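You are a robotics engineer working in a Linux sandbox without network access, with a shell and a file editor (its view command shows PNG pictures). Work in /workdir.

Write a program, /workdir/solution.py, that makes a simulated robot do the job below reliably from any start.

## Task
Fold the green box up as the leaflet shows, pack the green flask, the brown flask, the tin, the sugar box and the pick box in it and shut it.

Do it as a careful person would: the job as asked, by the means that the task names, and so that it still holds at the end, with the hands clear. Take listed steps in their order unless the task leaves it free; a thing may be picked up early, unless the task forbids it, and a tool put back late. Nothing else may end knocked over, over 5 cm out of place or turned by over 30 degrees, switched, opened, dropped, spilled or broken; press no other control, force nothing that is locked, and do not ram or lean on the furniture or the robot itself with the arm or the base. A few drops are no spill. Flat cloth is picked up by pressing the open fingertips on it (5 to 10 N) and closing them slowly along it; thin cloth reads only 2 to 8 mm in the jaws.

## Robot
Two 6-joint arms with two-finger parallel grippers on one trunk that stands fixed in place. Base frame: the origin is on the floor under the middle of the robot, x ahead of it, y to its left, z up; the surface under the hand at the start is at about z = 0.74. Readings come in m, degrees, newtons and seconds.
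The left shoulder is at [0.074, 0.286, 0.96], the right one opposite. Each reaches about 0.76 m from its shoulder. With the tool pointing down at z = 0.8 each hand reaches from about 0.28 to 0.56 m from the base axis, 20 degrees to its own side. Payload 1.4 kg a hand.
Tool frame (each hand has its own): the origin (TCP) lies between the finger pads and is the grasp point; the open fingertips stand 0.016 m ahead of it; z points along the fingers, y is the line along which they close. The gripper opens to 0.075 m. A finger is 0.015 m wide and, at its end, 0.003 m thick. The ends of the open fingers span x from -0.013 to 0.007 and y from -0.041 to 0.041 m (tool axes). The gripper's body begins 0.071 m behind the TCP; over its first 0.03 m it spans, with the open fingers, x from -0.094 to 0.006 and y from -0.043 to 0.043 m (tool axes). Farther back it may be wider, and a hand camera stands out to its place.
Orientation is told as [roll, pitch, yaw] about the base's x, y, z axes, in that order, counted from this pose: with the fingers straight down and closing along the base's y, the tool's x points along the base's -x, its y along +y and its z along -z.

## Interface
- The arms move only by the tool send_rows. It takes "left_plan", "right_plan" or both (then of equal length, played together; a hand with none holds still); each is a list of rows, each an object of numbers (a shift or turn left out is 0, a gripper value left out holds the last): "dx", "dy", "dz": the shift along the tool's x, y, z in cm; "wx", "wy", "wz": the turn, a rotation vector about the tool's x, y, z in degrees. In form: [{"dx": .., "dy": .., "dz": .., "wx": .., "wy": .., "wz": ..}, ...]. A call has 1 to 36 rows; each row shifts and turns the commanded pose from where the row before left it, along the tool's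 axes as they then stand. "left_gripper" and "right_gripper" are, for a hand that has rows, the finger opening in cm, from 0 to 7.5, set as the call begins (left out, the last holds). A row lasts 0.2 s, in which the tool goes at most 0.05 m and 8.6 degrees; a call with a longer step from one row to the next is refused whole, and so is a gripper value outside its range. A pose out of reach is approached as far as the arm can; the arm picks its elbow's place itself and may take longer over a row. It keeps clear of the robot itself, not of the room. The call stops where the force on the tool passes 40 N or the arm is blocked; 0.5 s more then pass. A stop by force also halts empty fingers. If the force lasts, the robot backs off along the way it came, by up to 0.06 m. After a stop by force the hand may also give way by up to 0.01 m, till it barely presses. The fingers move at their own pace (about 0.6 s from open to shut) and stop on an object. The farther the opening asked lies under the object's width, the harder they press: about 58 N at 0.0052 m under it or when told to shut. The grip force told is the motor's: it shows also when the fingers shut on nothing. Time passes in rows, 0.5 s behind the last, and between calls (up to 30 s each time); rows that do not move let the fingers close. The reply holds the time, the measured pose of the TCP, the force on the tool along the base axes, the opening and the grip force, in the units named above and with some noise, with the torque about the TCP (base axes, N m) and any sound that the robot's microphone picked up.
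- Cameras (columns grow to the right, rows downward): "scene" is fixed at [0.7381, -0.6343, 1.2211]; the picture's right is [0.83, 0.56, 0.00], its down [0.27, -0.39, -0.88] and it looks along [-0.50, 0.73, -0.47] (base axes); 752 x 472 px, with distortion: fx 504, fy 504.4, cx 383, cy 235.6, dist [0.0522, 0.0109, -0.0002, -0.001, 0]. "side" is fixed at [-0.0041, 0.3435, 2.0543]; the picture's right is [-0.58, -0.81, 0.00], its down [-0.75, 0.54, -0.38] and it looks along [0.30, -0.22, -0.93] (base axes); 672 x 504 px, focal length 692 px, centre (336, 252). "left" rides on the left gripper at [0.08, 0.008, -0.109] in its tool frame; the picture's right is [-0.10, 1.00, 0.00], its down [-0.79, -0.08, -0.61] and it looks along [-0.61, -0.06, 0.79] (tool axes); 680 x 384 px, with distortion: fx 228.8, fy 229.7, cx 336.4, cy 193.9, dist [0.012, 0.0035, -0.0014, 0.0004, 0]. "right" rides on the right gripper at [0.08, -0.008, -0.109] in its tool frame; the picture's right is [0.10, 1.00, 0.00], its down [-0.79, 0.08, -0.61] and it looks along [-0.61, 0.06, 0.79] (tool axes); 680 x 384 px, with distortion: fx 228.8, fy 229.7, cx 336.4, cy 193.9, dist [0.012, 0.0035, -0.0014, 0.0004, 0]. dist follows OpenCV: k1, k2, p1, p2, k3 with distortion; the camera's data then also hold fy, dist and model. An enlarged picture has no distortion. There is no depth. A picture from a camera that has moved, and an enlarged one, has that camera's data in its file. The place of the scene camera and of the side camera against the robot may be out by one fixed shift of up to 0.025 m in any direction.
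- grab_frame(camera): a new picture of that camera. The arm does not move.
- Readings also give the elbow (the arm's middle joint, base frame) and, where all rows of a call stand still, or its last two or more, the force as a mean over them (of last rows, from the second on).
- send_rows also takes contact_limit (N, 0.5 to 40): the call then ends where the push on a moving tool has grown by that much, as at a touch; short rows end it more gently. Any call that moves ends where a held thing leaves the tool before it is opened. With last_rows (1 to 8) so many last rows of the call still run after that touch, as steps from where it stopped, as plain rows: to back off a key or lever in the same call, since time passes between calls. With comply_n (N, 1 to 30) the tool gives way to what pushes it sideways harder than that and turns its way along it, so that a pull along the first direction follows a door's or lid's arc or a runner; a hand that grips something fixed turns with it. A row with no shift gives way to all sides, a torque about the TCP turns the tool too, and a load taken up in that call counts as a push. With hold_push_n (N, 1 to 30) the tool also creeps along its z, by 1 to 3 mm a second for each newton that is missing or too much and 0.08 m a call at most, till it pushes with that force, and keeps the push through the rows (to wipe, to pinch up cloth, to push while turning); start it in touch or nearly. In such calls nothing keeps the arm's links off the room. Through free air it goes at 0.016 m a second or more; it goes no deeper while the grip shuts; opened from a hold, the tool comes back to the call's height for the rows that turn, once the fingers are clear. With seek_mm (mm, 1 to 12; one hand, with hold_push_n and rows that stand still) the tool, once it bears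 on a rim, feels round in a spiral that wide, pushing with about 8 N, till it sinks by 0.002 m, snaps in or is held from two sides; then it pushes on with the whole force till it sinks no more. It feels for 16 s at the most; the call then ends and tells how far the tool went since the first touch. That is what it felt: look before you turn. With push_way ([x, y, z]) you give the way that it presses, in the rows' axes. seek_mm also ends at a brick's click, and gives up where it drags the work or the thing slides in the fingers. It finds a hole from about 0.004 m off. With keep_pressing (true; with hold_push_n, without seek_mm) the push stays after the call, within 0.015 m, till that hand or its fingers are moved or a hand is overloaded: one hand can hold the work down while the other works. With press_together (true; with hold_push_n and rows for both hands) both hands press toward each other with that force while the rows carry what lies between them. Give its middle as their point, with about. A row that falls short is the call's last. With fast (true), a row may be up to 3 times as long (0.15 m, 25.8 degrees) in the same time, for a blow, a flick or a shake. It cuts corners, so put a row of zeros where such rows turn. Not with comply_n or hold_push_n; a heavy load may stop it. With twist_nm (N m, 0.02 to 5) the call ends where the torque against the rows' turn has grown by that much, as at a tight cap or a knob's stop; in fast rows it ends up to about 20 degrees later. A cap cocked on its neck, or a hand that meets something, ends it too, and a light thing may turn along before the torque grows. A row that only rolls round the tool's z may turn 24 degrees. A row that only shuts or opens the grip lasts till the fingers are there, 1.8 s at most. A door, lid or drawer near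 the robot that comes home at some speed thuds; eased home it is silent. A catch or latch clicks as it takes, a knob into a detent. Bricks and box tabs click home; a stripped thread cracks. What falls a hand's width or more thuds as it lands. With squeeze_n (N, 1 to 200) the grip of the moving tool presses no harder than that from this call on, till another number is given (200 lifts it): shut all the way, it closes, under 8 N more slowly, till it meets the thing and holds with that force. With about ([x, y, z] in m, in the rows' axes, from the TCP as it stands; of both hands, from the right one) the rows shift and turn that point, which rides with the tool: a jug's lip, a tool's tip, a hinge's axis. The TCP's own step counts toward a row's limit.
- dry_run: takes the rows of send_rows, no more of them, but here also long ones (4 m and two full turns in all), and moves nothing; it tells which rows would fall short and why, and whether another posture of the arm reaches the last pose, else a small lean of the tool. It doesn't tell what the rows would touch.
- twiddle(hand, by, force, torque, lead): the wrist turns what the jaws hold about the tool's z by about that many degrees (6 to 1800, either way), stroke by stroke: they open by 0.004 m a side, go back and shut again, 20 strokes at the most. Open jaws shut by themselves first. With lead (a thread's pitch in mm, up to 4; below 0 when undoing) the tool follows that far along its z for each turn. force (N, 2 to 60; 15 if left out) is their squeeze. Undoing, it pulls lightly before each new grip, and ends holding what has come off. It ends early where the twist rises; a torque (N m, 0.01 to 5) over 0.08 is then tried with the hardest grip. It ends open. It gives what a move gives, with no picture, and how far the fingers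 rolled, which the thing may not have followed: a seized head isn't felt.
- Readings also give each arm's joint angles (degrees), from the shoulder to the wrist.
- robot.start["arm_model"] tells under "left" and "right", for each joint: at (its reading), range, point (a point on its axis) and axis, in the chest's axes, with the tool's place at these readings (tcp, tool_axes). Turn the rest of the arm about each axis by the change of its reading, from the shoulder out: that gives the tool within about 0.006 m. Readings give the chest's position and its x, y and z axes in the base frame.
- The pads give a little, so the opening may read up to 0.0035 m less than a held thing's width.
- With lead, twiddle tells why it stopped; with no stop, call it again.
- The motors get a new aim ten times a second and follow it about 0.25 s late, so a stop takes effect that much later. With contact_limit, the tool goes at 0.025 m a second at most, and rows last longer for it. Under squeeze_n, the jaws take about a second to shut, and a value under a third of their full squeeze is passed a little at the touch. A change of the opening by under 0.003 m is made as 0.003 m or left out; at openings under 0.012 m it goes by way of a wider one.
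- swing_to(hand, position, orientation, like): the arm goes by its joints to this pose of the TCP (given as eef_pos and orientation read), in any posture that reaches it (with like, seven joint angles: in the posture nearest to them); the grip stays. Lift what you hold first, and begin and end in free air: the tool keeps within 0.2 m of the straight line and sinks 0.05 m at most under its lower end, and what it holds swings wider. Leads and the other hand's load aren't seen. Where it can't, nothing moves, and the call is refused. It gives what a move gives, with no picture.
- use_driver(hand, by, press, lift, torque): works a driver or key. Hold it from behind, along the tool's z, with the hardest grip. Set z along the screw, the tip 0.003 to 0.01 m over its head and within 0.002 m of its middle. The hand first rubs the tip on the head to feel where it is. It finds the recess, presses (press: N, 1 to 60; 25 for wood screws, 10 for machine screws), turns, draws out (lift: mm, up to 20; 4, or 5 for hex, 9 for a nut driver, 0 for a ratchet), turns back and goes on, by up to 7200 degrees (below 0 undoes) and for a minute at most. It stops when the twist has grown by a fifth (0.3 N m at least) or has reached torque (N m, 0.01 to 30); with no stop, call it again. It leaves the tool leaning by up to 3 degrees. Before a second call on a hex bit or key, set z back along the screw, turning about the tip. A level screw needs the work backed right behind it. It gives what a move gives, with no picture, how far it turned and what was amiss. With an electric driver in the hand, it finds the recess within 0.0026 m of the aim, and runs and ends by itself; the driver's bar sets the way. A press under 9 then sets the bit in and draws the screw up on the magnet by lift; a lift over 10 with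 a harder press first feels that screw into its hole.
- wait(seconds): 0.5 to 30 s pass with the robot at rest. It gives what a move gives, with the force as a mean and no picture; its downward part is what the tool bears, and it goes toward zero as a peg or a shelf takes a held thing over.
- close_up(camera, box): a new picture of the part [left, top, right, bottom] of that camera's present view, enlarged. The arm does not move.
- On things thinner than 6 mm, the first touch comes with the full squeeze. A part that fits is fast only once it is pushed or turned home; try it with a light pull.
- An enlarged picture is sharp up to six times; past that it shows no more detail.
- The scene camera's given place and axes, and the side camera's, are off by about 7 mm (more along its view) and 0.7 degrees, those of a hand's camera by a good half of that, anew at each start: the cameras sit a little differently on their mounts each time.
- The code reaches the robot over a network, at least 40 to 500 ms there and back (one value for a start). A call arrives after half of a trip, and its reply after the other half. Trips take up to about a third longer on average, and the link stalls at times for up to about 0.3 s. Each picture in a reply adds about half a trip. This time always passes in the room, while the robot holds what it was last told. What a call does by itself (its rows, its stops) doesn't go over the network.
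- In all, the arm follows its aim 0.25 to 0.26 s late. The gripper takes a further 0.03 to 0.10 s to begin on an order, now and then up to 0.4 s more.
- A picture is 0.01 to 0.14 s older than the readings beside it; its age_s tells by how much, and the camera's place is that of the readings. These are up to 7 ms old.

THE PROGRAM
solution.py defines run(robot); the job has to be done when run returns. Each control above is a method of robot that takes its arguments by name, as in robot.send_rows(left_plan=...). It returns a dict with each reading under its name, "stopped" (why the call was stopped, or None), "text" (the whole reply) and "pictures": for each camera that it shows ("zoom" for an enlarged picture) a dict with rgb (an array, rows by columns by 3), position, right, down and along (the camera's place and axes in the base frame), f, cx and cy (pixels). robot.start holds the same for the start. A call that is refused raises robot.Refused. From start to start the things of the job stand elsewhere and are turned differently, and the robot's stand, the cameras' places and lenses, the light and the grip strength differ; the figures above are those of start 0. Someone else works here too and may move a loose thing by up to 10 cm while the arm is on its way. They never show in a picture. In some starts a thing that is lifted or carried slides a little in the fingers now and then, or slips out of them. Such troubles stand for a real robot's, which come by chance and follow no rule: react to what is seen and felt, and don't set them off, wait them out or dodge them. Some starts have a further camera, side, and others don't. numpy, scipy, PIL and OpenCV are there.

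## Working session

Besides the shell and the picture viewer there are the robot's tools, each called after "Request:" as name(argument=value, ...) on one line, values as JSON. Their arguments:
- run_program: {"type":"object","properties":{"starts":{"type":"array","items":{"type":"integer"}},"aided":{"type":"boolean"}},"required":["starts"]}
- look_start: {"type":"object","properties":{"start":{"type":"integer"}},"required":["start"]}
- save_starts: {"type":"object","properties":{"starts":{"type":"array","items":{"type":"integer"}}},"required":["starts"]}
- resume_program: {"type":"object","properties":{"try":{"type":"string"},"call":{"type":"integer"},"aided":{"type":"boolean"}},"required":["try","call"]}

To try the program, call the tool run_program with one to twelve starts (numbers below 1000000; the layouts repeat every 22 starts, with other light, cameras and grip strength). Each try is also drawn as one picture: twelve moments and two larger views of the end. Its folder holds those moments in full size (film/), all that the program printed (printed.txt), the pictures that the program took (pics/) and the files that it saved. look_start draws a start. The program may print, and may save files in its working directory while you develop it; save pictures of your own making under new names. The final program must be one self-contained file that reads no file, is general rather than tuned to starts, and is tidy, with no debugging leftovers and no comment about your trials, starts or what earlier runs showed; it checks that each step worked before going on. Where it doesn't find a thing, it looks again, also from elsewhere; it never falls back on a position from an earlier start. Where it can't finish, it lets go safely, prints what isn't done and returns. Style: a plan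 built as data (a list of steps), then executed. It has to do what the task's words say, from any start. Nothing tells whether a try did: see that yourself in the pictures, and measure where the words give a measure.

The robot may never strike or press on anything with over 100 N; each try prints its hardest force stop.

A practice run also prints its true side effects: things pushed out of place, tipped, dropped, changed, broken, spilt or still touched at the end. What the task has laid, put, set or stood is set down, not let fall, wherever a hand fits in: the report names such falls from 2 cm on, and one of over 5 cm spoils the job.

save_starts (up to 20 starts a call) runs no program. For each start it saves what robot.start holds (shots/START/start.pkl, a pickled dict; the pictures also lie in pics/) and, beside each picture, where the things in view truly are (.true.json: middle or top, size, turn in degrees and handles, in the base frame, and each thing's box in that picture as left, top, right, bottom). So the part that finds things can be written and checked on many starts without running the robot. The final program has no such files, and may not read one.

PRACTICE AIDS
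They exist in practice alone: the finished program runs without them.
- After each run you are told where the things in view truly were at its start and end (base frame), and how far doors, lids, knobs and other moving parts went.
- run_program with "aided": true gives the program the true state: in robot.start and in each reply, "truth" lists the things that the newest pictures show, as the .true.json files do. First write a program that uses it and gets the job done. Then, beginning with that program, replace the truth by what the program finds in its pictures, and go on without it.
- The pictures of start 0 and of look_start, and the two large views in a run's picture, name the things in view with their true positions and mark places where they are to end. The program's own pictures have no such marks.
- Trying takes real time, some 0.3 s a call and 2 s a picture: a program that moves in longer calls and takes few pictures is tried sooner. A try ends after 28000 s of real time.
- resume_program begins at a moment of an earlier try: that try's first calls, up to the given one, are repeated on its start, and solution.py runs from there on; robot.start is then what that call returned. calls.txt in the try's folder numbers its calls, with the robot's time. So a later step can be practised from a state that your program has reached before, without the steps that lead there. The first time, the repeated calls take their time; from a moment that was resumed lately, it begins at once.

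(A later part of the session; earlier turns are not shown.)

```bash
cd /workdir && cat src/g_folding.py
```

```text
# ---------------------------------------------------------------- folding

# How a panel is folded: the box's station and the view that shows the fold; the hand, its place along the crease
# and its attitude; where and how the other hand braces; the angle to bend it to at first and at most,
# and the force that this takes; and the angle that it should spring back to.
Fold = namedtuple("Fold", "station view hand along attitude brace peak most need rest")
FOLDS = {
    "far": Fold("far", "walls", "left", -.02, (270,), ((-.03, -.19), (330, -7, -14)), 147, 151, 3.5, 87),
    "near": Fold("near", "walls", "left", -.02, (270,), ((0, -.19), (180, -21, -21)), 147, 151, 3.5, 87),
    "top": Fold("middle", "whole", "left", -.025, (180,), LID_BRACE, 136, 150, 3.5, 72),
    "front": Fold("middle", "whole", "left", -.02, (180,), LID_BRACE, 92, 92, 3.5, 90),
    "far wing": Fold("far", "wings", "left", -.215, (270,), ((-.07, -.31), (330, -10, -15)), 146, 158, 5, 86),
    "near wing": Fold("near", "wings", "left", -.228, (255,), ((.07, -.31), (225, -15, -25)), 146, 158, 5, 86),
    "flap": Fold("middle", "flap", "right", -.02, (180, -15, -10), ((0, 0), (180, 0, 5)), 116, 130, 5, 66)}
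LENGTHS = {"top": .0572, "front": .057}       # with what hangs on them
LOCKED = {"far": 89, "near": 89, "far front ear": 90, "near front ear": 90, "front": 90, "top": 85, "inner": 94}
HEM = np.array([-.015, .0785, .055])          # where the fingers take the double wall, and its height
LIFTED = 8                                    # the angle from which a finger gets behind a panel
EARS_STOP = 138                               # where a side's ears meet the flat walls


class Folder(Bench):
    """Folds the blank. The card springs back, so each crease is bent past its angle and held there."""

    def crease(self, name, along, **angles):
        crease = Crease(frames(np.eye(4), {**self.angles, **angles}), name, along)
        crease.length = LENGTHS.get(name, crease.length)
        return crease

    def greatest(self, at, angles):
        """The first of the angles at which the left hand reaches the pose, else the last."""
        return next((a for a in angles if self.arm["left"].joints_for(self.B @ at(a))[1] > 1), angles[-1])

    def pinch(self, name, slide=.008):
        """Takes the flat panel between its edge and its crease and rolls it up a little."""
        fold = FOLDS[name]
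        crease, R = self.crease(name, fold.along), attitude(fold.attitude[0])
        side, width = np.sign(R[:, 1] @ crease.flat), crease.length + .009
        press = -20 * UP - (7 if "right" in self.braced else 4.5) * crease.flat

        def bearing(inner):
            return 0, -side * inner * width / 2, TIP[2]

        def outside(gap, z=0):
            tip = crease.at + crease.flat * (crease.length + gap) + UP * (z - THICK / 2)
            return tip_pose(rot(crease.axis, -6) @ R, tip, side * width / 2)

        def rolled(angle, z=0):
            tip = crease.at - crease.flat * .009 + UP * (z + THICK / 2)
            return tip_pose(rot(crease.axis, angle) @ R, tip, -side * width / 2)

        def rolling(angle, rest=0):
            return Way(rolled(angle), press, rest=rest, at=bearing(np.interp(angle, (-4, -1), (.4, 1))))

        self.approach("left", outside(slide, .02), width)
        peak = self.greatest(lambda angle: rolled(angle, .01), range(42, 27, -2))
        self.work("left", Way(outside(slide), speed=.03), Way(force=-4 * UP, at=bearing(-1)),
                  Way(outside(-.001), -4 * (UP + crease.flat), .03, rest=1, at=bearing(-1)))
        self.work("left", Way(rolled(-4), press, at=bearing(.4)))
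        self.work("left", Way(force=press, rest=3, at=bearing(.4)), width=crease.length - .006, squeeze_n=11)
        self.work("left", *map(rolling, range(-3, 5)))
        self.work("left", *map(rolling, (6, 9, *np.linspace(12, peak, 10))), rolling(peak, 8),
                  Way(force=press / 3, at=bearing(1)), width=crease.length - .02, squeeze_n=13)
        self.work("left", Way(at=bearing(1)), Way(rolled(peak, .01)), Way(rolled(peak / 2, .03)), Way(rolled(0, .04)),
                  width=.075, squeeze_n=200)
        self.angles[name] = 12

    def lift_edge(self, name, slide=.008):
        """Pinches a panel up until a finger can get behind it."""
        fold = FOLDS[name]
        self.station(fold.station)
        for _ in range(3):
            if self.angles[name] >= LIFTED:
                return
            self.brace("right", *fold.brace) if fold.hand == "left" else self.park("right")
            self.angles[name] = 0
            self.pinch(name, slide)
            self.survey(fold.view, name)
        if self.angles[name] < LIFTED:
            raise Trouble(f"the {name} panel slips from the fingers")

    def sweep(self, name, peak, stay=False):
        """Pushes a raised panel round its crease with the inside of one finger; tells how far it was bent."""
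        fold = FOLDS[name]
        h, crease, R = fold.hand, self.crease(name, fold.along), attitude(*fold.attitude)
        start, need, length = self.angles[name], fold.need, crease.length
        finger = 0, np.sign(R[:, 1] @ crease.flat) * .0375, TIP[2]
        clear, first_depth = (.015, .004) if stay else (.009, min(.013, length * np.sin(np.radians(start))))

        def at(angle, gap=0):
            if angle < 89:
                depth = np.interp(angle, (50, 89), (first_depth, .013)) if stay else first_depth
                tip = crease.at + crease.out(angle) * length + crease.flat * (gap + .001) - UP * depth
            else:
                tip = crease.at + crease.out(angle) * (length - .012) - crease.inward(angle) * (THICK / 2 + gap)
            return tip_pose(R, tip, finger[1])

        def pushing(angle, speed=.05):
            force = crease.inward(angle) * need * min(1, .2 + (angle - start) / 50)
            return Way(at(angle), force - crease.out(angle) * np.interp(angle, (45, 80), (3.5, 2 * stay)), speed, at=finger)

        def reached():
            tip = apply(inv(self.B) @ self.now(h), finger) - crease.at
            return np.degrees(np.arctan2(tip @ UP, tip @ crease.flat) + THICK / 2 / (length - .012))

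        self.approach(h, shifted(at(start, clear), .015 * UP), .075)
        ways, last = [Way(at(start, clear), speed=.04), pushing(start, .03)], start
        stiff = name in ("far", "near")
        for end in (peak,) if stay else (100, 120, min(peak, EARS_STOP)) if stiff else np.linspace(100, peak, 3):
            self.work(h, *ways, *map(pushing, np.linspace(last, end, int(abs(end - last) / 15) + 2)[1:]))
            ways, last, need = [], end, np.clip(self.B[:3, :3] @ crease.inward(end) @ self.felt(h), 1, 8)
        if stay:
            return reached()
        way = crease.inward(163 if stiff else peak)
        for force in (8, 16, 21, 25, 28, 31, 33) if stiff else need + np.arange(4):
            self.work(h, Way(at(peak), way * force, .03, rest=3, at=finger),
                      Way(at(peak - 3 * stiff), way * min(force, 8), .03, rest=1, at=finger))
            if reached() > peak - 2:
                break
        self.dwell(8)
        peak = reached()
        back = [Way(at(a, .002), crease.inward(a) * need * (a - 90) / (last - 90), .06, at=finger)
                for a in np.linspace(last, 90, 4)[1:]]
        self.work(h, *back, Way(at(90, .015)), Way(shifted(at(90, .015), .04 * UP)))
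        self.angles[name] = SET * peak
        return peak

    def fold(self, name):
        """Folds a panel up, and bends it farther as long as it springs back too much."""
        fold = FOLDS[name]
        other, peak = "right" if fold.hand == "left" else "left", fold.peak
        for _ in range(3):
            if self.angles[name] > fold.rest - 4:
                break
            self.lift_edge(name)
            self.brace(other, *fold.brace)
            reached = self.sweep(name, peak)
            if other == "left":
                self.park("right")
            self.survey(fold.view, name)
            if self.angles[name] > fold.rest - 20:
                peak = np.clip(reached + (fold.rest - self.angles[name]) / SET, fold.peak - 10, fold.most)

    def turn_ear(self, name, peak=150):
        """Takes an ear between the fingers and turns it in about its crease."""
        side = name.split()[0]
        s = 1 if side == "far" else -1
        crease, start = self.crease(name, s * .1424, **{side: 90}), self.angles[name]

        def at(angle, z=0):
            tip = crease.at + crease.out(angle) * (.039 + s * .003) + UP * z
            return tip_pose(tool(-UP, s * crease.out(max(angle, 0))), tip)

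        self.approach("left", at(start, .03), .035)
        self.work("left", Way(at(start), speed=.05))
        self.work("left", Way(), width=.004)
        self.work("left", *(Way(at(angle)) for angle in np.linspace(start, peak, 12)[1:]))
        self.dwell(5)
        self.work("left", *(Way(at(angle)) for angle in np.linspace(peak, 86, 6)[1:]))
        self.work("left", Way(), Way(at(86, .04)), width=.016)
        self.angles[name] = SET * peak

    def press_ear(self, name, peak=161):
        """Presses a turned ear on toward its side wall with the shut fingers."""
        side = name.split()[0]
        s = 1 if side == "far" else -1
        crease, start = self.crease(name, s * .1454, **{side: 89}), min(self.angles[name], 83)

        def at(angle, gap=0, z=0, push=0):
            tip = crease.at + crease.out(angle) * (.034 + s * .004) - crease.inward(angle) * (.008 + gap) + UP * z
            return Way(tip_pose(tool(-UP, s * crease.out(angle)), tip), crease.inward(angle) * push)

        self.approach("left", at(start, .009, .025).pose, 0)
        self.work("left", at(start, .009), at(start),
                  *(at(a, push=np.interp(a, (start, peak), (.5, 1.5))) for a in np.linspace(start, peak, 8)[1:]))
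        self.dwell(5)
        self.work("left", *map(at, np.linspace(peak, 85, 5)[1:]), at(85, .005), at(85, .005, .035))
        self.angles[name] = SET * peak

    def square_ear(self, name):
        """Turns an ear in, or presses it on if it has been turned before."""
        self.station("middle")
        self.brace("right", *LID_BRACE)
        (self.turn_ear if self.angles[name] < 65 else self.press_ear)(name)
        self.survey("walls", name, name.split()[0])

    def fold_ear(self, name):
        """Turns an ear in until it stays nearly square."""
        for _ in range(3):
            if self.angles[name] < 78:
                self.square_ear(name)

    def crease_top(self, lean=32):
        """Slides a finger under the inner wall, clamps it with the strip and rolls both round the wall's top crease."""
        root = PANELS["top"].at + (-.025, 0, 0)

        def under(away, width, z=0, push=0, down=0, rest=0, lean=lean):
            T = tip_pose(rot((1, 0, 0), -lean) @ attitude(180), root + (0, away, z), width / 2)
            return Way(T, np.array([0, -push, -down]), .04, rest=rest, at=(0, width / 2, TIP[2]))

        def rolled(angle, down=8, width=.003, z=0, away=.002, rest=0):
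            T = tip_pose(rot((1, 0, 0), angle) @ attitude(180), root + (0, away, THICK / 2 + z), -width / 2)
            return Way(T, -down * UP, .03, rest=rest, at=(0, -width / 2, TIP[2]))

        def fingertip():
            return apply(inv(self.B) @ self.now("left"), (0, self.width("left") / 2, TIP[2])) - root

        self.lift_edge("top")
        self.brace("right", *LID_BRACE)
        first = self.greatest(lambda angle: under(.066, .03, .02, lean=angle + 2).pose, range(lean, 15, -2))
        entry = under(.066, .03, .02, lean=first)
        self.approach("left", entry.pose, .03)
        self.work("left", under(.066, .03, .001, lean=first), under(.049, .03, 0, 2, 3, lean=first))
        for push in (3, 4.5, 6):      # the edge clings to the pad until it has been carried up steeply
            self.work("left", under(.042, .03, .02, push, lean=first), under(.033, .03, .029, push, lean=first),
                      under(.019, .03, .032, push, rest=1), under(.014, .03, .004, push, 1, 1))
            if fingertip()[1] < .02:
                self.work("left", under(.026, .03, .008, rest=1), under(.015, .03, .002, .5, 2, 1))
                break
        for push in (1, 3, 5, 7, 9):
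            if fingertip()[1] < .028:
                self.work("left", under(.008, .014, .002, push, 2, 2), width=.014)
            if fingertip()[1] < .0095 + .0003 * push:
                self.work("left", rolled(-lean, rest=5), width=0, squeeze_n=45)
                break
        if not .0008 < self.width("left") < .0105 or fingertip()[2] > .005:
            self.work("left", Way(rest=3), entry, width=.03, squeeze_n=200)
            raise Trouble("the fingers do not get hold of the strip")
        self.work("left", *map(rolled, np.linspace(-lean, 28, 16)[1:]))
        self.dwell(6)
        self.work("left", rolled(14, 2), rolled(0, 0, .024, .004), width=.024, squeeze_n=200)
        self.work("left", Way(rest=1), rolled(0, 0, .024, .075, .02)._replace(speed=.08))
        self.angles.update(top=55, inner=10)
        self.survey("whole", "top")

    def roll_front(self):
        """Raises the front wall and rolls the inner wall over the ears, till the fingers stand astride both."""
        def at(roll, width, z, push=0, down=0, finger=1):
            T = tip_pose(rot((1, 0, 0), -roll) @ attitude(180), (HEM[0], .0832, z), width / 2)
            return Way(T, np.array([0, -push, -down]), .04, at=(0, finger * width / 2, TIP[2]))

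        self.lift_edge("front", max(.02, .008 + LENGTHS["top"] * np.cos(np.radians(self.angles["top"] - 12))))
        self.brace("right", *LID_BRACE)
        self.sweep("front", 92, stay=True)
        roll = self.greatest(lambda angle: at(angle, .038, .044).pose, range(45, 34, -2))
        self.work("left", at(roll, .075, .046, 6.5, 2.5), at(roll, .075, .046, 6.5, 2.5))
        for width in (.062, .05, .038):
            self.work("left", at(roll, width, .046, 6, 2), width=width)
            if self.width("left") > width + .003 or self.reply["left_gripper_force"] > 9:
                self.work("left", at(roll, .075, .046, 4), Way(shifted(at(25, .075, .046).pose, (0, .04, .01))), width=.075)
                raise Trouble("the inner wall is caught between the fingers")
        self.work("left", at(20, .038, .044, 4, 2), at(0, .038, .042, 1, 4), at(0, .038, .032, 0, 4),
                  at(0, .038, .002, 0, 4, -1))
        if apply(self.now("left"), TIP)[2] > FLOOR + .016:
            raise Trouble("the inner wall does not go down")
        for width in (.03, .022):
            self.work("left", at(0, width, .002, 0, 1, -1), width=width)

    def lock_front(self):
        """Squeezes the double wall shut, draws its tabs into their slots and presses them home from above."""
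        def astride(lean=0, z=.003, down=1, rest=0):
            T = hinged((1, 0, 0), lean, HEM / (1, 1, 2)) @ tip_pose(attitude(180), (*HEM[:2], z))
            return Way(T, -down * UP, .06, rest=rest)

        if self.angles["front"] < 80:
            self.roll_front()
        else:
            self.brace("right", *LID_BRACE)
            self.approach("left", astride(z=.075).pose, .03)
            self.work("left", astride())
        for squeeze in (25, 45):
            self.work("left", astride(rest=7), width=0, squeeze_n=squeeze)
            if self.width("left") < .012:
                break
        else:
            raise Trouble("the double wall does not shut")
        self.work("left", *(astride(lean, down=10, rest=1) for lean in (0, 4, 8, 11)))
        self.work("left", Way(force=-4 * UP, rest=1), astride(4), astride(z=.075), width=.03, squeeze_n=200)
        self.angles.update(LOCKED)
        self.survey("whole", "front")
        if self.angles["front"] < 80:
            self.angles.update(top=65, inner=45)
            raise Trouble("the front wall has sprung open")
        T = tip_pose(attitude(90), HEM + (.015, -.002, .002))
        self.approach("left", shifted(T, .018 * UP), .075)
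        self.work("left", Way(T, speed=.03), Way(force=-11 * UP, rest=1), Way(force=-21 * UP, rest=3), Way(),
                  Way(shifted(T, .025 * UP)))
        if not self.clicks:
            raise Trouble("the tabs have not clicked home")
        self.angles.update(LOCKED)
        self.locked = True

    def fold_back(self, peak=72):
        """Tips the tray by its front wall over toward the lid, which stays on the table."""
        def tipped(B, angle):
            return B @ planar(0, .0011 * angle, 0) @ hinged((1, 0, 0), angle, PANELS["back"].at) @ FRONT_GRIP

        self.station("middle")
        self.park("right")
        self.grip_front()
        self.go({"left": [Way(tipped(self.B, angle), -2 * UP) for angle in (10, 20, 30, 45, 60, peak)]})
        self.dwell(6)
        to = planar(self.B[0, 3], .31, FLOOR)
        self.go({"left": [Way(tipped(blend(to, self.B, a / peak), a)) for a in np.linspace(peak, 0, 6)[1:]]})
        self.B, self.angles["back"] = to, 26
        self.release_front()
        self.survey("whole", "back")

    @staticmethod
    def behind_lid(back, lid, radius=.133, gap=0):
        """The right hand's pose with its shut fingers behind the lid, at a distance from the lid's crease."""
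        def out(angle):
            return np.array([0, -np.cos(np.radians(angle)), np.sin(np.radians(angle))])

        edge, slope = PANELS["back"].at + .053 * out(back) + .1529 * out(back + lid), max(back + lid, 60)
        tip = edge - (.1529 - radius) * out(slope) + (.0045 + gap) * out(slope - 90)
        return tip_pose(attitude(180, -25, -47), tip + (-.03, 0, 0))

    def raise_lid(self, peak=25):
        """Holds the tray and pushes the back wall upright and the lid a little over."""
        back, lid = self.angles["back"], self.angles["lid"]
        self.grip_front()
        self.carry_front(planar(self.B[0, 3], .3, FLOOR))
        self.travel("right", self.B @ self.behind_lid(back, lid, gap=.025), 0)
        self.work("right", *(Way(self.behind_lid(a, lid), speed=.08) for a in np.linspace(back, 90, 6)),
                  *(Way(self.behind_lid(90, a), speed=.08) for a in np.linspace(lid, peak, 3)[1:]))
        self.dwell(6)
        self.work("right", *(Way(self.behind_lid(a, peak * (a - 45) / 45)) for a in np.linspace(90, 45, 5)[1:]),
                  Way(self.behind_lid(45, 0, gap=.03)))
        self.angles.update(back=43, lid=7)
        self.park("right")
        self.release_front()
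        self.survey("whole", "back", "lid")
```

```bash
cd /workdir && cat src/e_hands.py src/f_bench.py
```

```text
# ---------------------------------------------------------------- moving the hands

# A stretch of a hand's path: the pose at its end (None to stay), the force that the fingers are to exert
# there, the speed, whether the joints take the shortest way, the rows of rest after it, and where the force bears.
Way = namedtuple("Way", "pose force speed free rest at", defaults=(None, np.zeros(3), .1, False, 0, TIP))


class Hands:
    """Moves the hands along true poses, making up for the friction and the give of the joints."""

    def __init__(self, robot):
        self.robot, self.reply, self.clicks, self.carried = robot, robot.start, 0, None
        self.arm = {h: Arm(h) for h in HANDS}
        self.sent, self.aim, self.lead, self.load = {}, {}, {}, {}
        for h in HANDS:
            self.resync(h)

    def resync(self, h):
        self.sent[h], self.aim[h] = read_pose(self.reply, h), self.joints(h)
        self.lead[h], self.load[h] = np.zeros(6), np.r_[0, 0, 0, TIP]

    def joints(self, h):
        return ik(h, read_pose(self.reply, h))[0]

    def now(self, h):
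        return self.arm[h].true_pose(self.joints(h))

    def goal(self, h):
        return self.arm[h].true_pose(self.aim[h])

    def width(self, h):
        return self.reply[h + "_gripper_width"]

    def felt(self, h):
        """The force that the fingers exert, as the give of the joints tells it."""
        q = self.joints(h)
        T, points, axes = chain(h, q)
        trail, sag = friction(h, q, self.load[h])
        give = ik(h, self.sent[h])[0] - q - self.lead[h] * trail + sag
        yielding = np.degrees(np.cross(axes, apply(T, self.load[h][3:]) - points) / STIFFNESS[:, None])
        return np.linalg.lstsq(yielding / trail[:, None], give / trail, rcond=None)[0]

    def command(self, h, q, load, rate=0):
        """The pose to ask for so that the joints come to q under that load."""
        trail, sag = friction(h, q, load)
        q = q + self.lead[h] * trail - sag + strain(h, q, load) + LATER * rate
        return fk(h, np.clip(q, LIMITS[:, 0] + .3, LIMITS[:, 1] - .3))

    def track(self, h, ways):
        """The joint angles and the load for each row along the ways."""
        rows, last = [(self.aim[h], self.load[h])], self.goal(h)
        for way in ways:
            to, (q0, load0) = last if way.pose is None else way.pose, rows[-1]
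            if way.free:
                q1, margin = self.arm[h].joints_for(to)
                count = int(np.abs((q1 - q0) / [4, 4, 5, 6, 6, 8]).max()) + 1
                part = [(q, margin) for q in np.linspace(q0, q1, count + 1)[1:]]
            else:
                distance, angle = apart(last, to)
                count = int(max(distance / way.speed, angle / 35, np.linalg.norm(way.force - load0[:3]) / 35) / .2) + 1
                part = [self.arm[h].joints_for(blend(last, to, (k + 1) / count)) for k in range(count)]
            if min(margin for _, margin in part) < -4:
                raise Trouble(f"the {h} hand does not reach so far")
            rows += [(q, load0 + (np.r_[way.force, way.at] - load0) * (k + 1) / count) for k, (q, _) in enumerate(part)]
            rows += rows[-1:] * way.rest
            last = to
        return rows[1:]

    def go(self, ways, widths=None, **options):
        """Moves each hand along its list of ways, both at once, and sets the given openings."""
        tracks = {h: self.track(h, ways[h]) for h in ways}
        count = max(map(len, tracks.values()))
        poses = {h: [] for h in tracks}
        for h, rows in tracks.items():
            rows = rows + rows[-1:] * (count + 1 - len(rows))
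            for (q, load), (after, _) in zip(rows, rows[1:]):
                self.lead[h] = np.clip(self.lead[h] + 6 * (q - self.aim[h]), -1, 1)
                self.aim[h], self.load[h] = q, load
                poses[h].append(self.command(h, q, load, (after - q) / .2))
        options.update({h + "_gripper": float(np.clip(w * 100, 0, 7.5)) for h, w in (widths or {}).items()})
        self.send(poses, options)

    def send(self, poses, options):
        rows, last = [], self.sent
        for row in zip(*poses.values()):
            row = dict(zip(poses, row))
            count = int(max(max(np.divide(apart(last[h], row[h]), (.048, 8.4))) for h in row)) + 1
            rows += [{h: blend(last[h], row[h], (k + 1) / count) for h in row} for k in range(count)]
            last = row
        for first in range(0, len(rows), 36):
            part = rows[first:first + 36]
            steps = {h: [inv(a[h]) @ b[h] for a, b in zip([self.sent] + part, part)] for h in poses}
            reply = self.robot.send_rows(**options, **{h + "_plan": [
                dict(zip(("dx", "dy", "dz", "wx", "wy", "wz"), map(float, [*D[:3, 3] * 100, *rotvec(D[:3, :3])])))
                for D in steps[h]] for h in steps})
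            self.sent = {**self.sent, **part[-1]}
            self.take(reply)
            stop = self.reply["stopped"]
            if stop and "left the tool" in stop and not self.carried:
                done = first + int(re.search(r"row (\d+)", stop).group(1)) - 1
                rest = {h: [row.get(h, self.sent[h]) for row in rows[done:]] for h in HANDS}
                self.sent = {h: read_pose(self.reply, h) for h in HANDS}
                return self.send({h: [blend(self.sent[h], rest[h][0], t) for t in (.3, .6)] + rest[h] for h in HANDS}, options)
            why = stop or next((line for line in self.reply["text"].splitlines() if "out of reach" in line), None)
            if why:
                for h in HANDS if stop else poses:
                    self.resync(h)
                raise Trouble(why)

    def take(self, reply):
        self.reply = reply
        self.clicks += str(reply.get("heard")).count("click")

    def anchor(self, h):
        """Sets the robot's own aim, which a stop may have shifted, to the pose last sent."""
        T = self.sent[h]
        orientation = Rotation.from_matrix(T[:3, :3] @ DOWN).as_euler("xyz", degrees=True)
        self.take(self.robot.swing_to(hand=h, position=T[:3, 3].tolist(), orientation=orientation.tolist(),
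                                      like=list(self.reply[h + "_joint angles"])))

    def dwell(self, seconds):
        self.take(self.robot.wait(seconds=seconds))

    def settle(self, h):
        """Works off what the friction has left of the way."""
        if apart(self.now(h), self.goal(h))[0] > .03:
            self.resync(h)
            self.anchor(h)
            raise Trouble(f"the {h} hand is held up")
        for _ in range(2):
            if apart(self.now(h), self.goal(h))[0] > .0025:
                short = self.aim[h] - self.joints(h)
                more = self.lead[h] + short / friction(h, self.aim[h], self.load[h])[0]
                turned = np.where(short * self.lead[h] > 0, more, np.sign(short) * .75)
                self.lead[h] = np.where(np.abs(short) < .1, self.lead[h], turned)
                self.send({h: [self.command(h, self.aim[h], self.load[h])] * 2}, {})

    def eased(self, h, T):
        """T, leaning about the fingertips toward the shoulder as far as the arm needs."""
        tip = apply(T, TIP)
        for lean in range(0, 60, 2):
            leaning = tip_pose(rot(np.cross(tip - foot(h), UP), lean) @ T[:3, :3], tip)
            q = self.arm[h].joints_for(leaning)[0]
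            if q[2] > 38 and q[3] < 84:
                break
        return leaning

    def over(self, h, T, height):
        """The ways up from where the hand is, across at that height over the table, and down to T."""
        def high(T):
            return self.eased(h, shifted(T, UP * max(0, TABLE + height - apply(T, TIP)[2])))
        return [Way(), Way(high(self.goal(h))), Way(high(T), free=True), Way(T, speed=.08)]


# ---------------------------------------------------------------- finding and shifting the box

FLOOR = TABLE + THICK / 2
PARKING = {"left": tip_pose(attitude(200), (.3, .47, .94)), "right": tip_pose(attitude(180), (.33, -.3, .95))}
VIEWS = {"whole": tip_pose(attitude(180), (-.07, -.03, .21)), "walls": tip_pose(attitude(90), (0, .03, .21)),
         "wings": tip_pose(attitude(90, 0, 10), (0, -.1, .2)), "flap": tip_pose(attitude(90, 0, 15), (0, -.2, .2))}
# Views to calibrate from: the fingertips' place in the box's frame, and the hand's spin, sideways lean and outward tilt.
FIRST_LESSONS = {"left": [(-.06, .05, .12, 0, 0, 15), (0, -.05, .1, 60, 0, 10)]}
LESSONS = {"left": [(-.06, .05, .12, 0, 0, 15), (.1, -.02, .1, 85, 0, 10), (-.1, -.05, .1, 85, 0, 10),
                    (0, -.1, .1, -75, 20, 10), (.1, -.2, .1, 0, -25, 35), (0, .03, .2, -90, 0, 0)],
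           "right": [(-.08, -.3, .14, 0, 0, 25), (-.03, -.25, .1, 70, 0, 30), (0, -.2, .1, -70, 15, 35),
                     (0, -.15, .1, 0, -20, 45)]}
FRONT_GRIP = tip_pose(attitude(180, -15), (0, .0783, .026))
LID_BRACE = (-.02, -.26), (180, -10, -15)
BODY = .234       # the least x that a hand may be sent to


class Bench(Hands):
    """Knows where the box stands and how it is folded, and shifts it to where the hands reach it well."""

    def __init__(self, robot):
        super().__init__(robot)
        self.B, self.angles, self.locked = None, dict(FLAT), False
        self.room, self.body, self.braced, self.packed = None, BODY, {}, {}

    def sight(self, camera, goods_hide=False):
        picture = self.robot.grab_frame(camera=camera)["pictures"][camera]
        C = self.now(camera) @ self.arm[camera].mount() if camera in HANDS else camera_pose(picture)
        hiding = [apply(self.now(h), piece) for h in HANDS for piece in hand_hulls(self.width(h))]
        hiding += [apply(self.B @ X, GOODS[name].hull) for name, X in self.packed.items() if goods_hide]
        if self.carried:
            h, name, X = self.carried
            hiding.append(apply(self.now(h) @ X, GOODS[name].hull))
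        return Sight(picture, C, hiding)

    def clearance(self):
        """The height at which a hand passes over the box."""
        F = frames(np.eye(4), self.angles)
        return .03 + max(.02, *(apply(F[name], panel.outline)[:, 2].max() for name, panel in PANELS.items()))

    def placed(self, ways):
        return [way._replace(pose=None if way.pose is None else self.B @ way.pose, force=self.B[:3, :3] @ way.force)
                for way in ways]

    def work(self, h, *ways, width=None, **options):
        """Moves a hand along ways that are given in the box's frame."""
        self.go({h: self.placed(ways)}, None if width is None else {h: width}, **options)

    def travel(self, h, T, width=None, height=None):
        """Brings a hand over the box to a pose; the opening changes only once the fingers are clear."""
        self.braced.pop(h, None)
        height = height or self.clearance()
        ways = self.over(h, T, height)
        if width is None:
            return self.go({h: ways})
        if abs(width - self.width(h)) > .003 and apply(self.goal(h), TIP)[2] < TABLE + height - .02:
            self.go({h: ways[:2]})
            ways = ways[2:]
        self.go({h: ways}, {h: width}, squeeze_n=200)

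    def park(self, h):
        if apart(self.goal(h), PARKING[h])[0] > .02:
            self.travel(h, self.eased(h, PARKING[h]), height=self.B is None and .1)

    def look(self, h, changed=(), search=False):
        """Takes the box's place and the changed folds from a hand's picture; tells whether it shows the box so."""
        sight = self.sight(h, goods_hide=True)
        spread = {name: 15 if name in changed else 3 if abs(angle) > 5 else 1 for name, angle in self.angles.items()}

        def fitted(place, angles=self.angles):
            fit = sight.fit(sight.C, place, angles, spread)
            if not changed:
                return fit
            folds = sight.refold(fit.camera, fit.place, fit.angles, changed)
            return max(fit, sight.fit(sight.C, fit.place, folds, spread, (5, 3, 3)), key=lambda f: f.merit)

        fits = [fitted(self.B)]
        if "lid" in changed:
            fits.append(fitted(self.B, {**self.angles, **{name: SET * self.angles[name] for name in changed}}))
        if search and max(fit.share for fit in fits) < .7:
            fits += map(fitted, sight.search(self.B, self.angles)[:4])
        fit = max(fits, key=lambda f: f.merit)
        if fit.sound:
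            self.B = fit.place
            self.angles.update({name: fit.angles[name] for name in changed if fit.doubt[name] < 6 and -9 < fit.angles[name] < 112})
        return fit.sound

    def survey(self, view="whole", *changed):
        """Looks the box over with the left hand, from elsewhere too if need be."""
        for view in (view, "walls" if view == "whole" else "whole"):
            self.travel("left", self.eased("left", self.B @ VIEWS[view]), 0)
            if self.look("left", changed, search=True):
                return
        raise Trouble("the box is not to be seen")

    def approach(self, h, T, width=None, height=None):
        """Brings a hand to a pose in the box's frame, and sees from there that the box has not been moved."""
        before = self.B
        self.travel(h, self.B @ T, width, height)
        if not self.look(h) or apart(before, self.B)[0] > .02:
            self.park(h)
            self.survey()
            if apart(before, self.B)[0] > .02:
                raise Trouble("the box has been moved")
            self.park("left")
            self.travel(h, self.B @ T, width)
        self.work(h, Way(T, speed=.03))
        self.settle(h)

    def brace(self, h, at, lean):
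        """Holds the card down on the table with shut fingers."""
        if self.braced.get(h) != (at, lean):
            T = self.eased(h, self.B @ tip_pose(attitude(*lean), (*at, THICK / 2)))
            self.travel(h, shifted(T, .012 * UP), 0)
            self.go({h: [Way(T, speed=.03), Way(force=-20 * UP, rest=1)]})
            self.braced[h] = at, lean

    def find_flat(self):
        """Finds the flat blank roughly, with whichever camera shows it."""
        for camera in ("scene", "left", "side", "right"):
            if camera in self.robot.start["pictures"]:
                sight = self.sight(camera)
                seen_from = find_blank(sight)
                if seen_from is not None:
                    B = sight.C @ inv(seen_from)
                    return planar(B[0, 3], B[1, 3], FLOOR, yaw_of(B))
        raise Trouble("the blank is not to be seen")

    def learn(self, h, T):
        self.travel(h, self.eased(h, T), 0, .09)
        sight = self.sight(h)
        seen_from = find_blank(sight, self.B)
        if seen_from is None and not self.arm[h].seen:
            seen_from = find_blank(sight)
        if seen_from is not None:
            if h == "left" and not self.arm[h].seen:
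                self.B = shifted(self.B, (sight.C - self.B @ seen_from)[:3, 3] * [1, 1, 0])
            self.arm[h].learn(self.joints(h), self.B @ seen_from)

    def calibrate(self, lessons):
        """Learns where the hands truly are from their views of the flat blank."""
        self.arm["left"].seen = []
        self.learn("left", self.B @ VIEWS["whole"])
        for h, views in lessons.items():
            for *place, spin, lean, tilt in views:
                tip = apply(self.B, place)
                out = unit((tip - foot(h)) * [1, 1, 0])
                self.learn(h, tip_pose(rot(np.cross(out, UP), tilt) @ rot(out, lean) @ rot(UP, spin) @ tool(-UP, -out), tip))
            if len(self.arm[h].seen) < min(len(views), 4):
                raise Trouble(f"the {h} hand's camera does not show the blank")
            if "right" in lessons:
                self.park(h)
        before = self.B
        self.survey()
        if apart(before, self.B)[0] > .006:
            raise Trouble("the blank has been moved")

    def set_up(self):
        """Finds the blank, draws it in front of the left arm and calibrates both arms on it."""
        self.arm = {h: Arm(h) for h in HANDS}
        self.B = self.find_flat()
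        self.calibrate(FIRST_LESSONS)
        if self.room is None:
            near = min(apply(self.B, panel.outline)[:, 0].min() for panel in PANELS.values())
            self.room = near, self.B[0, 3] + .215
        self.station("far")
        self.calibrate(LESSONS)

    def station(self, side, y=.35, yaw=0):
        """Shifts the box so that the left hand can work on its far side, its near side or its middle."""
        arm, (table_edge, leaflet) = self.arm["left"], self.room
        far = min(foot("left")[0] + arm.x[6] / 1000 + .513, leaflet) - .16
        q = arm.joints_for(tip_pose(rot((0, 1, 0), -4) @ attitude(270), (.28, y, TABLE)))[0]
        sent = self.command("left", q, np.r_[5, 0, -20, TIP])[0, 3]
        near, least = max(.28 + self.body - sent + .128, table_edge + .16), max(.37, table_edge + .1)
        low, high = {"far": (min(least, far - .03), far), "near": (near, max(near + .03, .45)),
                     "middle": (min(least, far - .01), far + .02)}[side]
        for _ in range(8):
            askew = (yaw_of(self.B) - yaw + 180) % 360 - 180
            if low <= self.B[0, 3] <= high and abs(self.B[1, 3] - y) < .018 and abs(askew) <= (3 if self.locked else 14):
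                return
            if abs(askew) > 14 and not self.locked and abs(self.B[1, 3] - y) < .05:
                self.brace("right", *LID_BRACE)
                self.drag(self.B @ hinged(UP, -np.clip(askew, -18, 18), np.array([*LID_BRACE[0], 0])))
                self.park("right")
            else:
                self.park("right")
                to = planar(np.clip(self.B[0, 3], low + .015, high - .015), y, FLOOR, yaw)
                (self.slide if self.locked else self.drag)(to)
            self.survey()
        raise Trouble("the box does not come to its place")

    def drag(self, to):
        """Draws the blank over the table with the fingertips pressed on its base."""
        T, down = tip_pose(attitude(180), (0, 0, THICK / 2)), -20 * UP
        self.approach("left", shifted(T, .02 * UP), .075)
        pull = down + 10 * unit((to - self.B)[:3, 3])
        self.work("left", Way(T, speed=.03), Way(force=down, rest=1))
        self.go({"left": [Way(force=pull), Way(to @ T, pull, .06, rest=1), Way(force=down), Way(),
                          Way(shifted(to @ T, .03 * UP))]})
        self.B = blend(self.B, to, .9)

    def grip_front(self):
        self.approach("left", shifted(FRONT_GRIP, .045 * UP), .035)
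        self.work("left", Way(FRONT_GRIP, speed=.05))
        self.work("left", Way(rest=5), width=0, squeeze_n=30)
        if not .004 < self.width("left") < .016:
            raise Trouble("the front wall is not between the fingers")

    def carry_front(self, to):
        shares = np.linspace(0, 1, int(apart(self.B, to)[1] / 15) + 2)[1:]
        self.go({"left": [Way(blend(self.B, to, t) @ FRONT_GRIP, -2 * UP, .06) for t in shares] + [Way(force=-2 * UP)]})
        self.B = to

    def release_front(self):
        self.work("left", Way(rest=2), Way(shifted(FRONT_GRIP, .06 * UP)), width=.035, squeeze_n=200)

    def slide(self, to):
        """Slides the folded tray over the table by its front wall."""
        self.grip_front()
        self.carry_front(to)
        self.release_front()
```

```bash
cd /workdir && cat src/h_packing.py src/i_plan.py
```

```text
# ---------------------------------------------------------------- packing
# The tray is turned with its lid away from the robot, so that the goods can be carried low.

PACKING = .26, 80         # the tray's y and yaw
SHUTTING = .28, 0
HANDOVER = .045           # the y at which the right hand lays a good down for the left one
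# Each good's place in the tray, and how far the hand leans away from the side wall there. The tin lies beside
# the brown flask's neck, where there is room for a finger; v is given for that neck toward the front.
SLOTS = {"green flask": (.066, .004, -9), "brown flask": (.016, .004, 0), "tin": (-.031, .031, 0),
         "sugar box": (-.033, -.032, 0), "pick box": (-.075, 0, 9)}
ROOM = np.array([[-.099, -.08], [.099, .066]])        # what the wings and the flap leave free
INNER_WALLS = np.array([(.105, .0725, 0), (-.105, .0725, 0), (-.105, -.077, 0), (.105, -.077, 0)])
CARRY = {"right": .055, "left": .088}                 # the fingertips' height over the table
HOVER = .06
BESIDE, AHEAD = (.45, -.25), (.4, .2)
LOOKOUTS = [*(("right", BESIDE, tip_pose(attitude(*lean), (x, y, .96))) for x, y, lean in (
    (.42, -.26, (180, -5)), (.3, -.26, (180, 5)), (.5, -.26, (180, -20)), (.4, -.4, (270,)), (.4, -.12, (270, 0, -10)))),
            ("left", AHEAD, tip_pose(attitude(180, -5), (.42, .15, .98))), ("left", AHEAD, tip_pose(attitude(180, 5), (.3, .2, .98))),
            ("scene", BESIDE, None), ("scene", AHEAD, None)]
# A grasp: the hand's pose in the good's frame as it takes the good and as it lays it, its opening,
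# and the room that is left round the fingers.
Grasp = namedtuple("Grasp", "take lay opening gap")


def finger_points(opening):
    """Points on the outside of the fingers' ends, in the tool's frame."""
    return TIP + np.array([(x, s * (opening / 2 + y), -up) for s in (-1, 1) for up in (0, .011, .025, .04)
                           for x in (.006, -up / 2, -.007 - up) for y in (0, .003 + up / 3)])


class Packer(Folder):
    """Packs the goods: the right hand lays each down between the arms, and the left one takes it on from there."""

    def __init__(self, robot):
        super().__init__(robot)
        self.lying, self.missed, self.gripped = {}, [], 0

    def handover(self):
        return planar(max(.36, self.room[0] + .06), HANDOVER, TABLE, 180)

    def spot(self, camera, near, span, *wanted):
        """The poses of the goods that a new picture shows within span of a place."""
        found = {name: X for name, (X, _) in find_goods(self.sight(camera), near, span, self.B, wanted).items()}
        self.lying.update(found)
        return found

    def glimpses(self, name):
        """Where a good seems to lie: where it was last seen, then as seen from one place after another."""
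        if name in self.lying:
            yield self.lying.pop(name)
        for camera, near, lookout in LOOKOUTS:
            if lookout is not None:
                self.park("left" if camera == "right" else "right")
                self.travel(camera, self.eased(camera, lookout), 0)
            if name in self.spot(camera, near, .28, name):
                yield self.lying.pop(name)

    def gap(self, P, X, others):
        """How far the points P keep from the other goods, and from the tray's walls on the side on which X lies."""
        Q = apply(inv(self.B), P)
        beyond = outside(INNER_WALLS, Q[Q[:, 2] < HEM[2]])
        gaps = [-beyond if outside(INNER_WALLS, apply(inv(self.B), X[:3, 3])) < 0 else beyond - .01]
        for name, Y in others.items():
            Q = apply(inv(Y), P)
            gaps.append(outside(GOODS[name].outline, Q[Q[:, 2] < GOODS[name].height]))
        return min(np.concatenate(gaps), default=1)

    @staticmethod
    def stacked(name, X, others):
        """X, raised as far as the good lies on others."""
        P = apply(X, np.vstack([GOODS[name].outline * share for share in (0, .4, .7)]))
        above = np.any([outside(GOODS[other].outline, apply(inv(Y), P)) < -.002 for other, Y in others.items()], 0)
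        return shifted(X, min(.018, .045 * np.mean(above)) * UP)

    def grasp_for(self, h, name, X, to, others, shunned):
        """The grasp with room for the fingers that the arm reaches best both at X and with its camera along the x of to."""
        good, options = GOODS[name], []
        spins = range(0, 360, 30 if good.round else 90 if good.length < .06 and h == "right" else 180)
        for roll in (0, 4, -4, 8, -8, 12, -12):
            for spin, tilt in itertools.product(spins, range(-36, 21, 4)):
                R, width = attitude(spin) @ rot((0, 1, 0), tilt), good.across(spin)
                take = tip_pose(R @ rot((1, 0, 0), roll), (good.hold, 0, .007 + .0002 * abs(roll)))
                lay = planar(0, 0, 0, -spin) @ tip_pose(R, (good.hold, 0, .007))
                reached = [self.arm[h].joints_for(shifted(T, .025 * UP)) for T in (X @ take, to @ lay)]
                margin = min(min(m, q[2] - 30) for q, m in reached)
                for spare in (.024, .016, .01):
                    gap = self.gap(apply(X @ take, finger_points(width + spare)), X, others)
                    if gap > .002:
                        break
                cost = (abs(tilt + 8) + 4 * abs(roll) + 2000 * (width - good.width) + 10 * max(0, 6 - margin) - .1 * margin
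                        + 500 * (.024 - spare) + 4000 * max(0, .002 - gap) + .03 * apart(self.goal(h), X @ take)[1]
                        + 25 * sum(apart(T, X @ take)[1] < 15 for T in shunned))
                options.append((cost, Grasp(take, lay, width + spare, gap)))
            if min(cost for cost, _ in options) < 4 * abs(roll) + 16:
                break
        return min(options, key=lambda option: option[0])[1]

    def shove(self, h, name, X, grasp, others, anyhow):
        """Draws a good into the open with the shut fingertips pressed on its top; tells its new pose, or None."""
        good = GOODS[name]
        rim = apply(X, np.vstack([good.outline, (good.outline + np.roll(good.outline, 1, 0)) / 2])) * [1, 1, 0] + FLOOR * UP

        def room(shift):
            return min(.03, self.gap(rim + shift, X, others))

        shifts = [far * rot(UP, angle)[:, 0] for far in (.012, .024, .04) for angle in range(0, 360, 30)]
        shift = max(shifts, key=lambda d: room(d) + .5 * room(d / 2) + .02 * d @ unit((self.handover() - X)[:3, 3]))
        if room(shift) < room(0) + .004 and not anyhow:
            return None
        T = tip_pose(rot(np.cross(UP, shift), 8) @ (X @ grasp.take)[:3, :3], apply(X, (good.hold, 0, good.height)))
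        T, push = self.eased(h, T), -5 * UP + 2 * unit(shift)
        self.go({h: [Way(shifted(T, .05 * UP), rest=2)]}, {h: 0}, squeeze_n=200)
        self.go({h: [Way(T, speed=.04), Way(force=-5 * UP, rest=1), Way(shifted(T, shift), push, .03, rest=1), Way(),
                     Way(shifted(T, shift + .05 * UP))]})
        return shifted(X, shift)

    def hover(self, h, name, X, to):
        """Brings the open hand over the good that seems to lie at X; tells its pose and the grasp, or None if it is not there."""
        shunned = self.missed
        grasp, stuck = self.grasp_for(h, name, X, to, {}, shunned), len(shunned) % 3 == 2
        for _ in range(6):
            T = X @ grasp.take
            self.missed = shunned + [T]
            low = X[0, 3] < self.B[0, 3] + .05 or X[1, 3] < 0
            self.travel(h, self.eased(h, shifted(T, HOVER * UP)), grasp.opening, CARRY[h] if low else None)
            others = self.spot(h, X[:2, 3], .12, name)
            if name not in others:
                self.missed = shunned
                return None
            others = {**{other: self.B @ Y for other, Y in self.packed.items()}, **others}
            X = self.stacked(name, others.pop(name), others)
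            grasp = self.grasp_for(h, name, X, to, others, shunned)
            moved = self.shove(h, name, X, grasp, others, stuck) if stuck or grasp.gap < -.003 else None
            if moved is not None:
                X, stuck = moved, False
            elif apart(X @ grasp.take, T)[0] < .025 and apart(X @ grasp.take, T)[1] < 20:
                break
        return X, grasp

    def take_up(self, h, name, X, grasp):
        good, T = GOODS[name], X @ grasp.take
        self.go({h: [Way(self.eased(h, shifted(T, HOVER * UP)), speed=.05), Way(shifted(T, .025 * UP), speed=.05)]}, {h: grasp.opening})
        self.settle(h)
        self.go({h: [Way(T, speed=.04)]})
        if (self.now(h) - self.goal(h))[2, 3] > .008:
            raise Trouble(f"the fingers do not get round the {name}")
        self.go({h: [Way(rest=6)]}, {h: 0}, squeeze_n=good.squeeze)
        if not good.height - .006 < self.width(h) < grasp.opening - .003:
            raise Trouble(f"the {name} is not between the fingers")
        self.carried, self.gripped, self.missed = (h, name, inv(grasp.take)), self.width(h), []

    def holds(self):
        """Whether the carried good is still between the fingers."""
        return self.width(self.carried[0]) > self.gripped - .009

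    def carry(self, T):
        h = self.carried[0]
        self.travel(h, shifted(T, UP * (TABLE + CARRY[h] - apply(T, TIP)[2])), height=CARRY[h])

    def lay(self, T):
        """Sets the carried good down from above, with the hand at T."""
        h, name, _ = self.carried
        self.go({h: [Way(shifted(T, .028 * UP), speed=.06)]})
        self.settle(h)
        self.go({h: [Way(T, speed=.03), Way(force=-1.5 * UP, rest=1)]})
        if not self.holds():
            raise Trouble(f"the {name} has slipped from the fingers")
        self.let_go()
        self.go({h: [Way(rest=2), Way(shifted(T, .03 * UP), speed=.04), Way(shifted(T, .07 * UP))]},
                {h: self.width(h) + .007}, squeeze_n=200)

    def let_go(self):
        """Notes that the carried good now lies about under the hand."""
        (h, name, X), self.carried = self.carried, None
        X = self.now(h) @ X
        self.lying[name] = planar(X[0, 3], X[1, 3], TABLE, yaw_of(X))

    def hand_over(self):
        """Lays the carried good down between the arms."""
        G = inv(self.carried[2])
        T = self.handover() @ planar(0, 0, 0, -np.degrees(np.arctan2(G[1, 0], G[0, 0]))) @ G
        self.carry(T)
        self.lay(T)

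    def slot(self, name):
        """A good's place in the tray, its x toward the front wall."""
        u, v, lean = SLOTS[name]
        neck = np.sign(self.packed["brown flask"][1, 0]) if "brown flask" in self.packed else 1
        return self.B @ pose(rot((0, 1, 0), lean) @ rot(UP, 90), (u, v * neck - .003, THICK / 2 + abs(lean) * .0003))

    def astray(self, *names):
        """Looks into the tray, from two sides if need be; tells the goods that it does not see lie clear of the walls."""
        for view in ("walls", "whole"):
            self.survey(view)
            for name, X in self.spot("left", self.B[:2, 3], .1, *names).items():
                outline = apply(inv(self.B) @ X, GOODS[name].outline)[:, :2]
                if name in names and (ROOM[0] < outline).all() and (outline < ROOM[1]).all():
                    self.packed[name], names = inv(self.B) @ X, [other for other in names if other != name]
            if not names:
                break
        return names

    def pack(self, name):
        self.packed.pop(name, None)
        self.station("middle", *PACKING)
        for X in self.glimpses(name):
            if X[1, 3] < HANDOVER - .04:
                if self.goal("left")[1, 3] < .2:
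                    self.park("left")
                found = self.hover("right", name, X, self.handover())
                if found is None:
                    continue
                self.take_up("right", name, *found)
                self.hand_over()
                X = self.lying[name]
            self.park("right")
            found = self.hover("left", name, X, self.slot(name))
            if found is not None:
                self.take_up("left", name, *found)
                self.carry(self.slot(name) @ found[1].lay)
                if not self.look("left", search=True):
                    raise Trouble("the box is not where it was")
                self.carry(self.slot(name) @ found[1].lay)
                self.lay(self.slot(name) @ found[1].lay)
                if self.astray(name):
                    raise Trouble(f"the {name} does not lie well in the box")
                return
        raise Trouble(f"the {name} is not to be seen")

    def check_goods(self):
        """Turns the tray back for shutting and sees that all goods lie well in it."""
        self.station("middle", *SHUTTING)
        for name in self.astray(*GOODS):
            self.pack(name)
            raise Trouble(f"the {name} had to be packed anew")

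    def on_lid(self, angle, press=0, radius=.09, speed=.08, rest=0, push=0):
        """The right hand's way to where it holds the lid at an angle, with the back wall upright."""
        return Way(self.behind_lid(min(90, 88 + angle / 45), angle, radius), np.array([0, push, -press]), speed, rest=rest)

    def lid_held(self):
        """The lid's angle, as the right hand's fingertips on it tell it."""
        _, v, z = apply(inv(self.B) @ self.now("right"), TIP) - PANELS["back"].at - .053 * UP
        return np.degrees(np.arctan2(v, z)) + 2

    def together(self, left, right):
        self.go({"left": self.placed(left), "right": self.placed(right)})

    def tuck_flap(self):
        """Pushes the lid over with the right hand; the left one backs the box, then bends the flap in and leads it down."""
        def guide(v, z, push=0, rest=0):
            return Way(tip_pose(attitude(180, 0, 30), (0, v, z)), np.array([0, -push, 0]), .06, rest=rest)

        def beside_edge(lid, flap):
            F = frames(np.eye(4), {"back": 90, "lid": lid, "flap": flap})["flap"]
            return apply(F, PANELS["flap"].at - (0, .044, 0))[1:] + (.0025, -.008)

        back, lid = self.angles["back"], self.angles["lid"]
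        radius, press = (.133, 2.5) if lid < 25 else (.05, 1)
        self.approach("left", guide(.103, .065).pose, 0)
        self.work("left", guide(.098, .03), guide(.087, .025))
        self.travel("right", self.B @ self.behind_lid(back, lid, radius, .025), 0)
        self.angles.update(back=50, lid=45)
        self.work("right", *(Way(self.behind_lid(a, lid, radius), speed=.08) for a in np.linspace(back, 88, 4)),
                  *(self.on_lid(a, 0, r) for a, r in np.linspace((lid, radius), (max(lid, 52), .09), 5)[1:]))
        self.together([guide(.11, .035), guide(.114, .1)], [self.on_lid(61, press, speed=.05)])
        lid = np.clip(self.lid_held(), 54, 67)
        self.work("left", guide(*beside_edge(lid, 50) + (.012, 0)),
                  *(guide(*beside_edge(lid, a), push) for a, push in np.linspace((55, 0), (97, 2), 5)))
        v, z = .064, beside_edge(lid, 106)[1]
        for push in (2.2, 3.5, 5, 7):
            self.together([guide(v, z, push, 2)], [self.on_lid(61, press, push=push / 2)])
            if apply(inv(self.B) @ self.now("left"), TIP)[1] < v + .002:
                break
        self.together([guide(v, height, push) for height in np.linspace(z, .055, 5)[1:]],
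                      [self.on_lid(a, 4, push=push / 2) for a in np.linspace(63, 76, 7)[1:]])
        for press in (6, 8, 10, 12, 15, 18):      # till the flap's edge slides off the finger, behind the front wall
            self.work("right", self.on_lid(78, press, speed=.03, rest=2, push=push / 2))
            if self.lid_held() > 78:
                break
        self.together([guide(.088, .066), guide(.11, .12)], [self.on_lid(80, 4)])

    def shut_lid(self):
        """Tucks the flap in and presses the lid down: lightly at first, since a flap that has stayed outside would bend."""
        self.station("middle", *SHUTTING)
        tucked = self.angles["lid"] > 70
        if tucked:
            self.park("left")
            self.travel("right", self.B @ self.behind_lid(self.angles["back"], self.angles["lid"], .09, .02), 0)
            self.work("right", Way(self.behind_lid(self.angles["back"], 88, .09), -8 * UP, .04))
        else:
            self.tuck_flap()
        down = self.on_lid(90, 14 if tucked else 5, speed=.03, rest=3)
        self.work("right", down)
        if self.lid_held() < 89:      # a flap that stands on the goods springs off them when it is eased
            self.work("right", self.on_lid(79, 1, speed=.03, rest=4), down)
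        self.dwell(6)
        self.work("right", Way(), Way(self.behind_lid(90, 90, .09, .06)))
        self.angles.update(back=89, lid=91, flap=88)
        self.park("right")
        self.dwell(5)
        self.survey("whole", "back", "lid")
        if self.angles["back"] + self.angles["lid"] < 176:
            raise Trouble("the lid is not down")
# ---------------------------------------------------------------- the plan

# A step names its action, the view in which it is checked, the least angles that its folds must show there,
# and how often it may be begun.
Step = namedtuple("Step", "what action arguments view least tries", defaults=((), "whole", {}, 6))
EARS = ("far front ear", "near front ear", "near back ear", "far back ear")
PLAN = [
    Step("find the blank and calibrate the arms", Packer.set_up),
    *(Step(f"fold the {side} side up", Packer.fold, (side,), "walls", {side: 74}) for side in ("far", "near")),
    Step("lift the edge of the inner wall", Packer.lift_edge, ("top",), "whole", {"top": LIFTED}),
    *(Step(f"turn the {ear} in", Packer.fold_ear, (ear,), "walls", {ear: 74}) for ear in EARS),
    Step("crease the top of the front wall", Packer.crease_top, (), "whole", {"top": 38}),
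    Step("bend the inner wall over", Packer.fold, ("top",), "whole", {"top": 55}),
    Step("roll the front wall in and lock it", Packer.lock_front, (), "whole", {"front": 80}),
    *(Step(f"press the {ear} square", Packer.square_ear, (ear,), "walls", {ear: 78}) for ear in EARS[2:]),
    *(Step(f"fold the {wing} in", Packer.fold, (wing,), "wings", {wing: 76}) for wing in ("far wing", "near wing")),
    Step("fold the flap in", Packer.fold, ("flap",), "flap", {"flap": 55}),
    Step("fold the back wall up", Packer.fold_back, (), "whole", {"back": 15}),
    Step("raise the lid", Packer.raise_lid, (), "whole", {"back": 33, "lid": -9}),
    *(Step(f"pack the {name}", Packer.pack, (name,), "walls", tries=9) for name in GOODS),
    Step("see that all the goods lie in the box", Packer.check_goods, (), "walls"),
    Step("shut the lid", Packer.shut_lid, (), "whole", {"back": 82, "lid": 84})]


class Job(Packer):
    """Carries out steps, beginning each anew when it goes wrong."""

    def back_off(self):
        """Lays down what is carried, lets go and takes the hands away, upward first."""
        self.braced = {}
        try:
            if self.carried and self.holds():
                self.hand_over()
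        except (Trouble, self.robot.Refused) as trouble:
            print(f"Laying down: {trouble}")
        if self.carried:
            self.let_go()
        for h in HANDS:
            try:
                clear = self.eased(h, shifted(self.goal(h), .05 * UP * (self.goal(h)[2, 3] < TABLE + .15)))
                self.go({h: [Way(rest=2), Way(clear, speed=.06)]}, {h: self.width(h) + .02}, squeeze_n=200)
                self.park(h)
                self.anchor(h)
            except (Trouble, self.robot.Refused) as trouble:
                print(f"Backing off: {trouble}")

    def carry_out(self, step):
        for attempt in range(step.tries):
            try:
                if attempt:
                    self.back_off()
                    if step is not PLAN[0]:
                        self.survey(step.view, *step.least)
                step.action(self, *step.arguments)
                if all(self.angles[name] >= least for name, least in step.least.items()):
                    return True
                raise Trouble("the fold does not stay")
            except (Trouble, self.robot.Refused) as trouble:
                print(f"Trying to {step.what}: {trouble}")
                self.body += .012 * ("body" in str(trouble))
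        return False


def run(robot):
    job = Job(robot)
    for i, step in enumerate(PLAN):
        if not job.carry_out(step):
            print("Not done: " + "; ".join(step.what for step in PLAN[i:]))
            break
    job.back_off()
```

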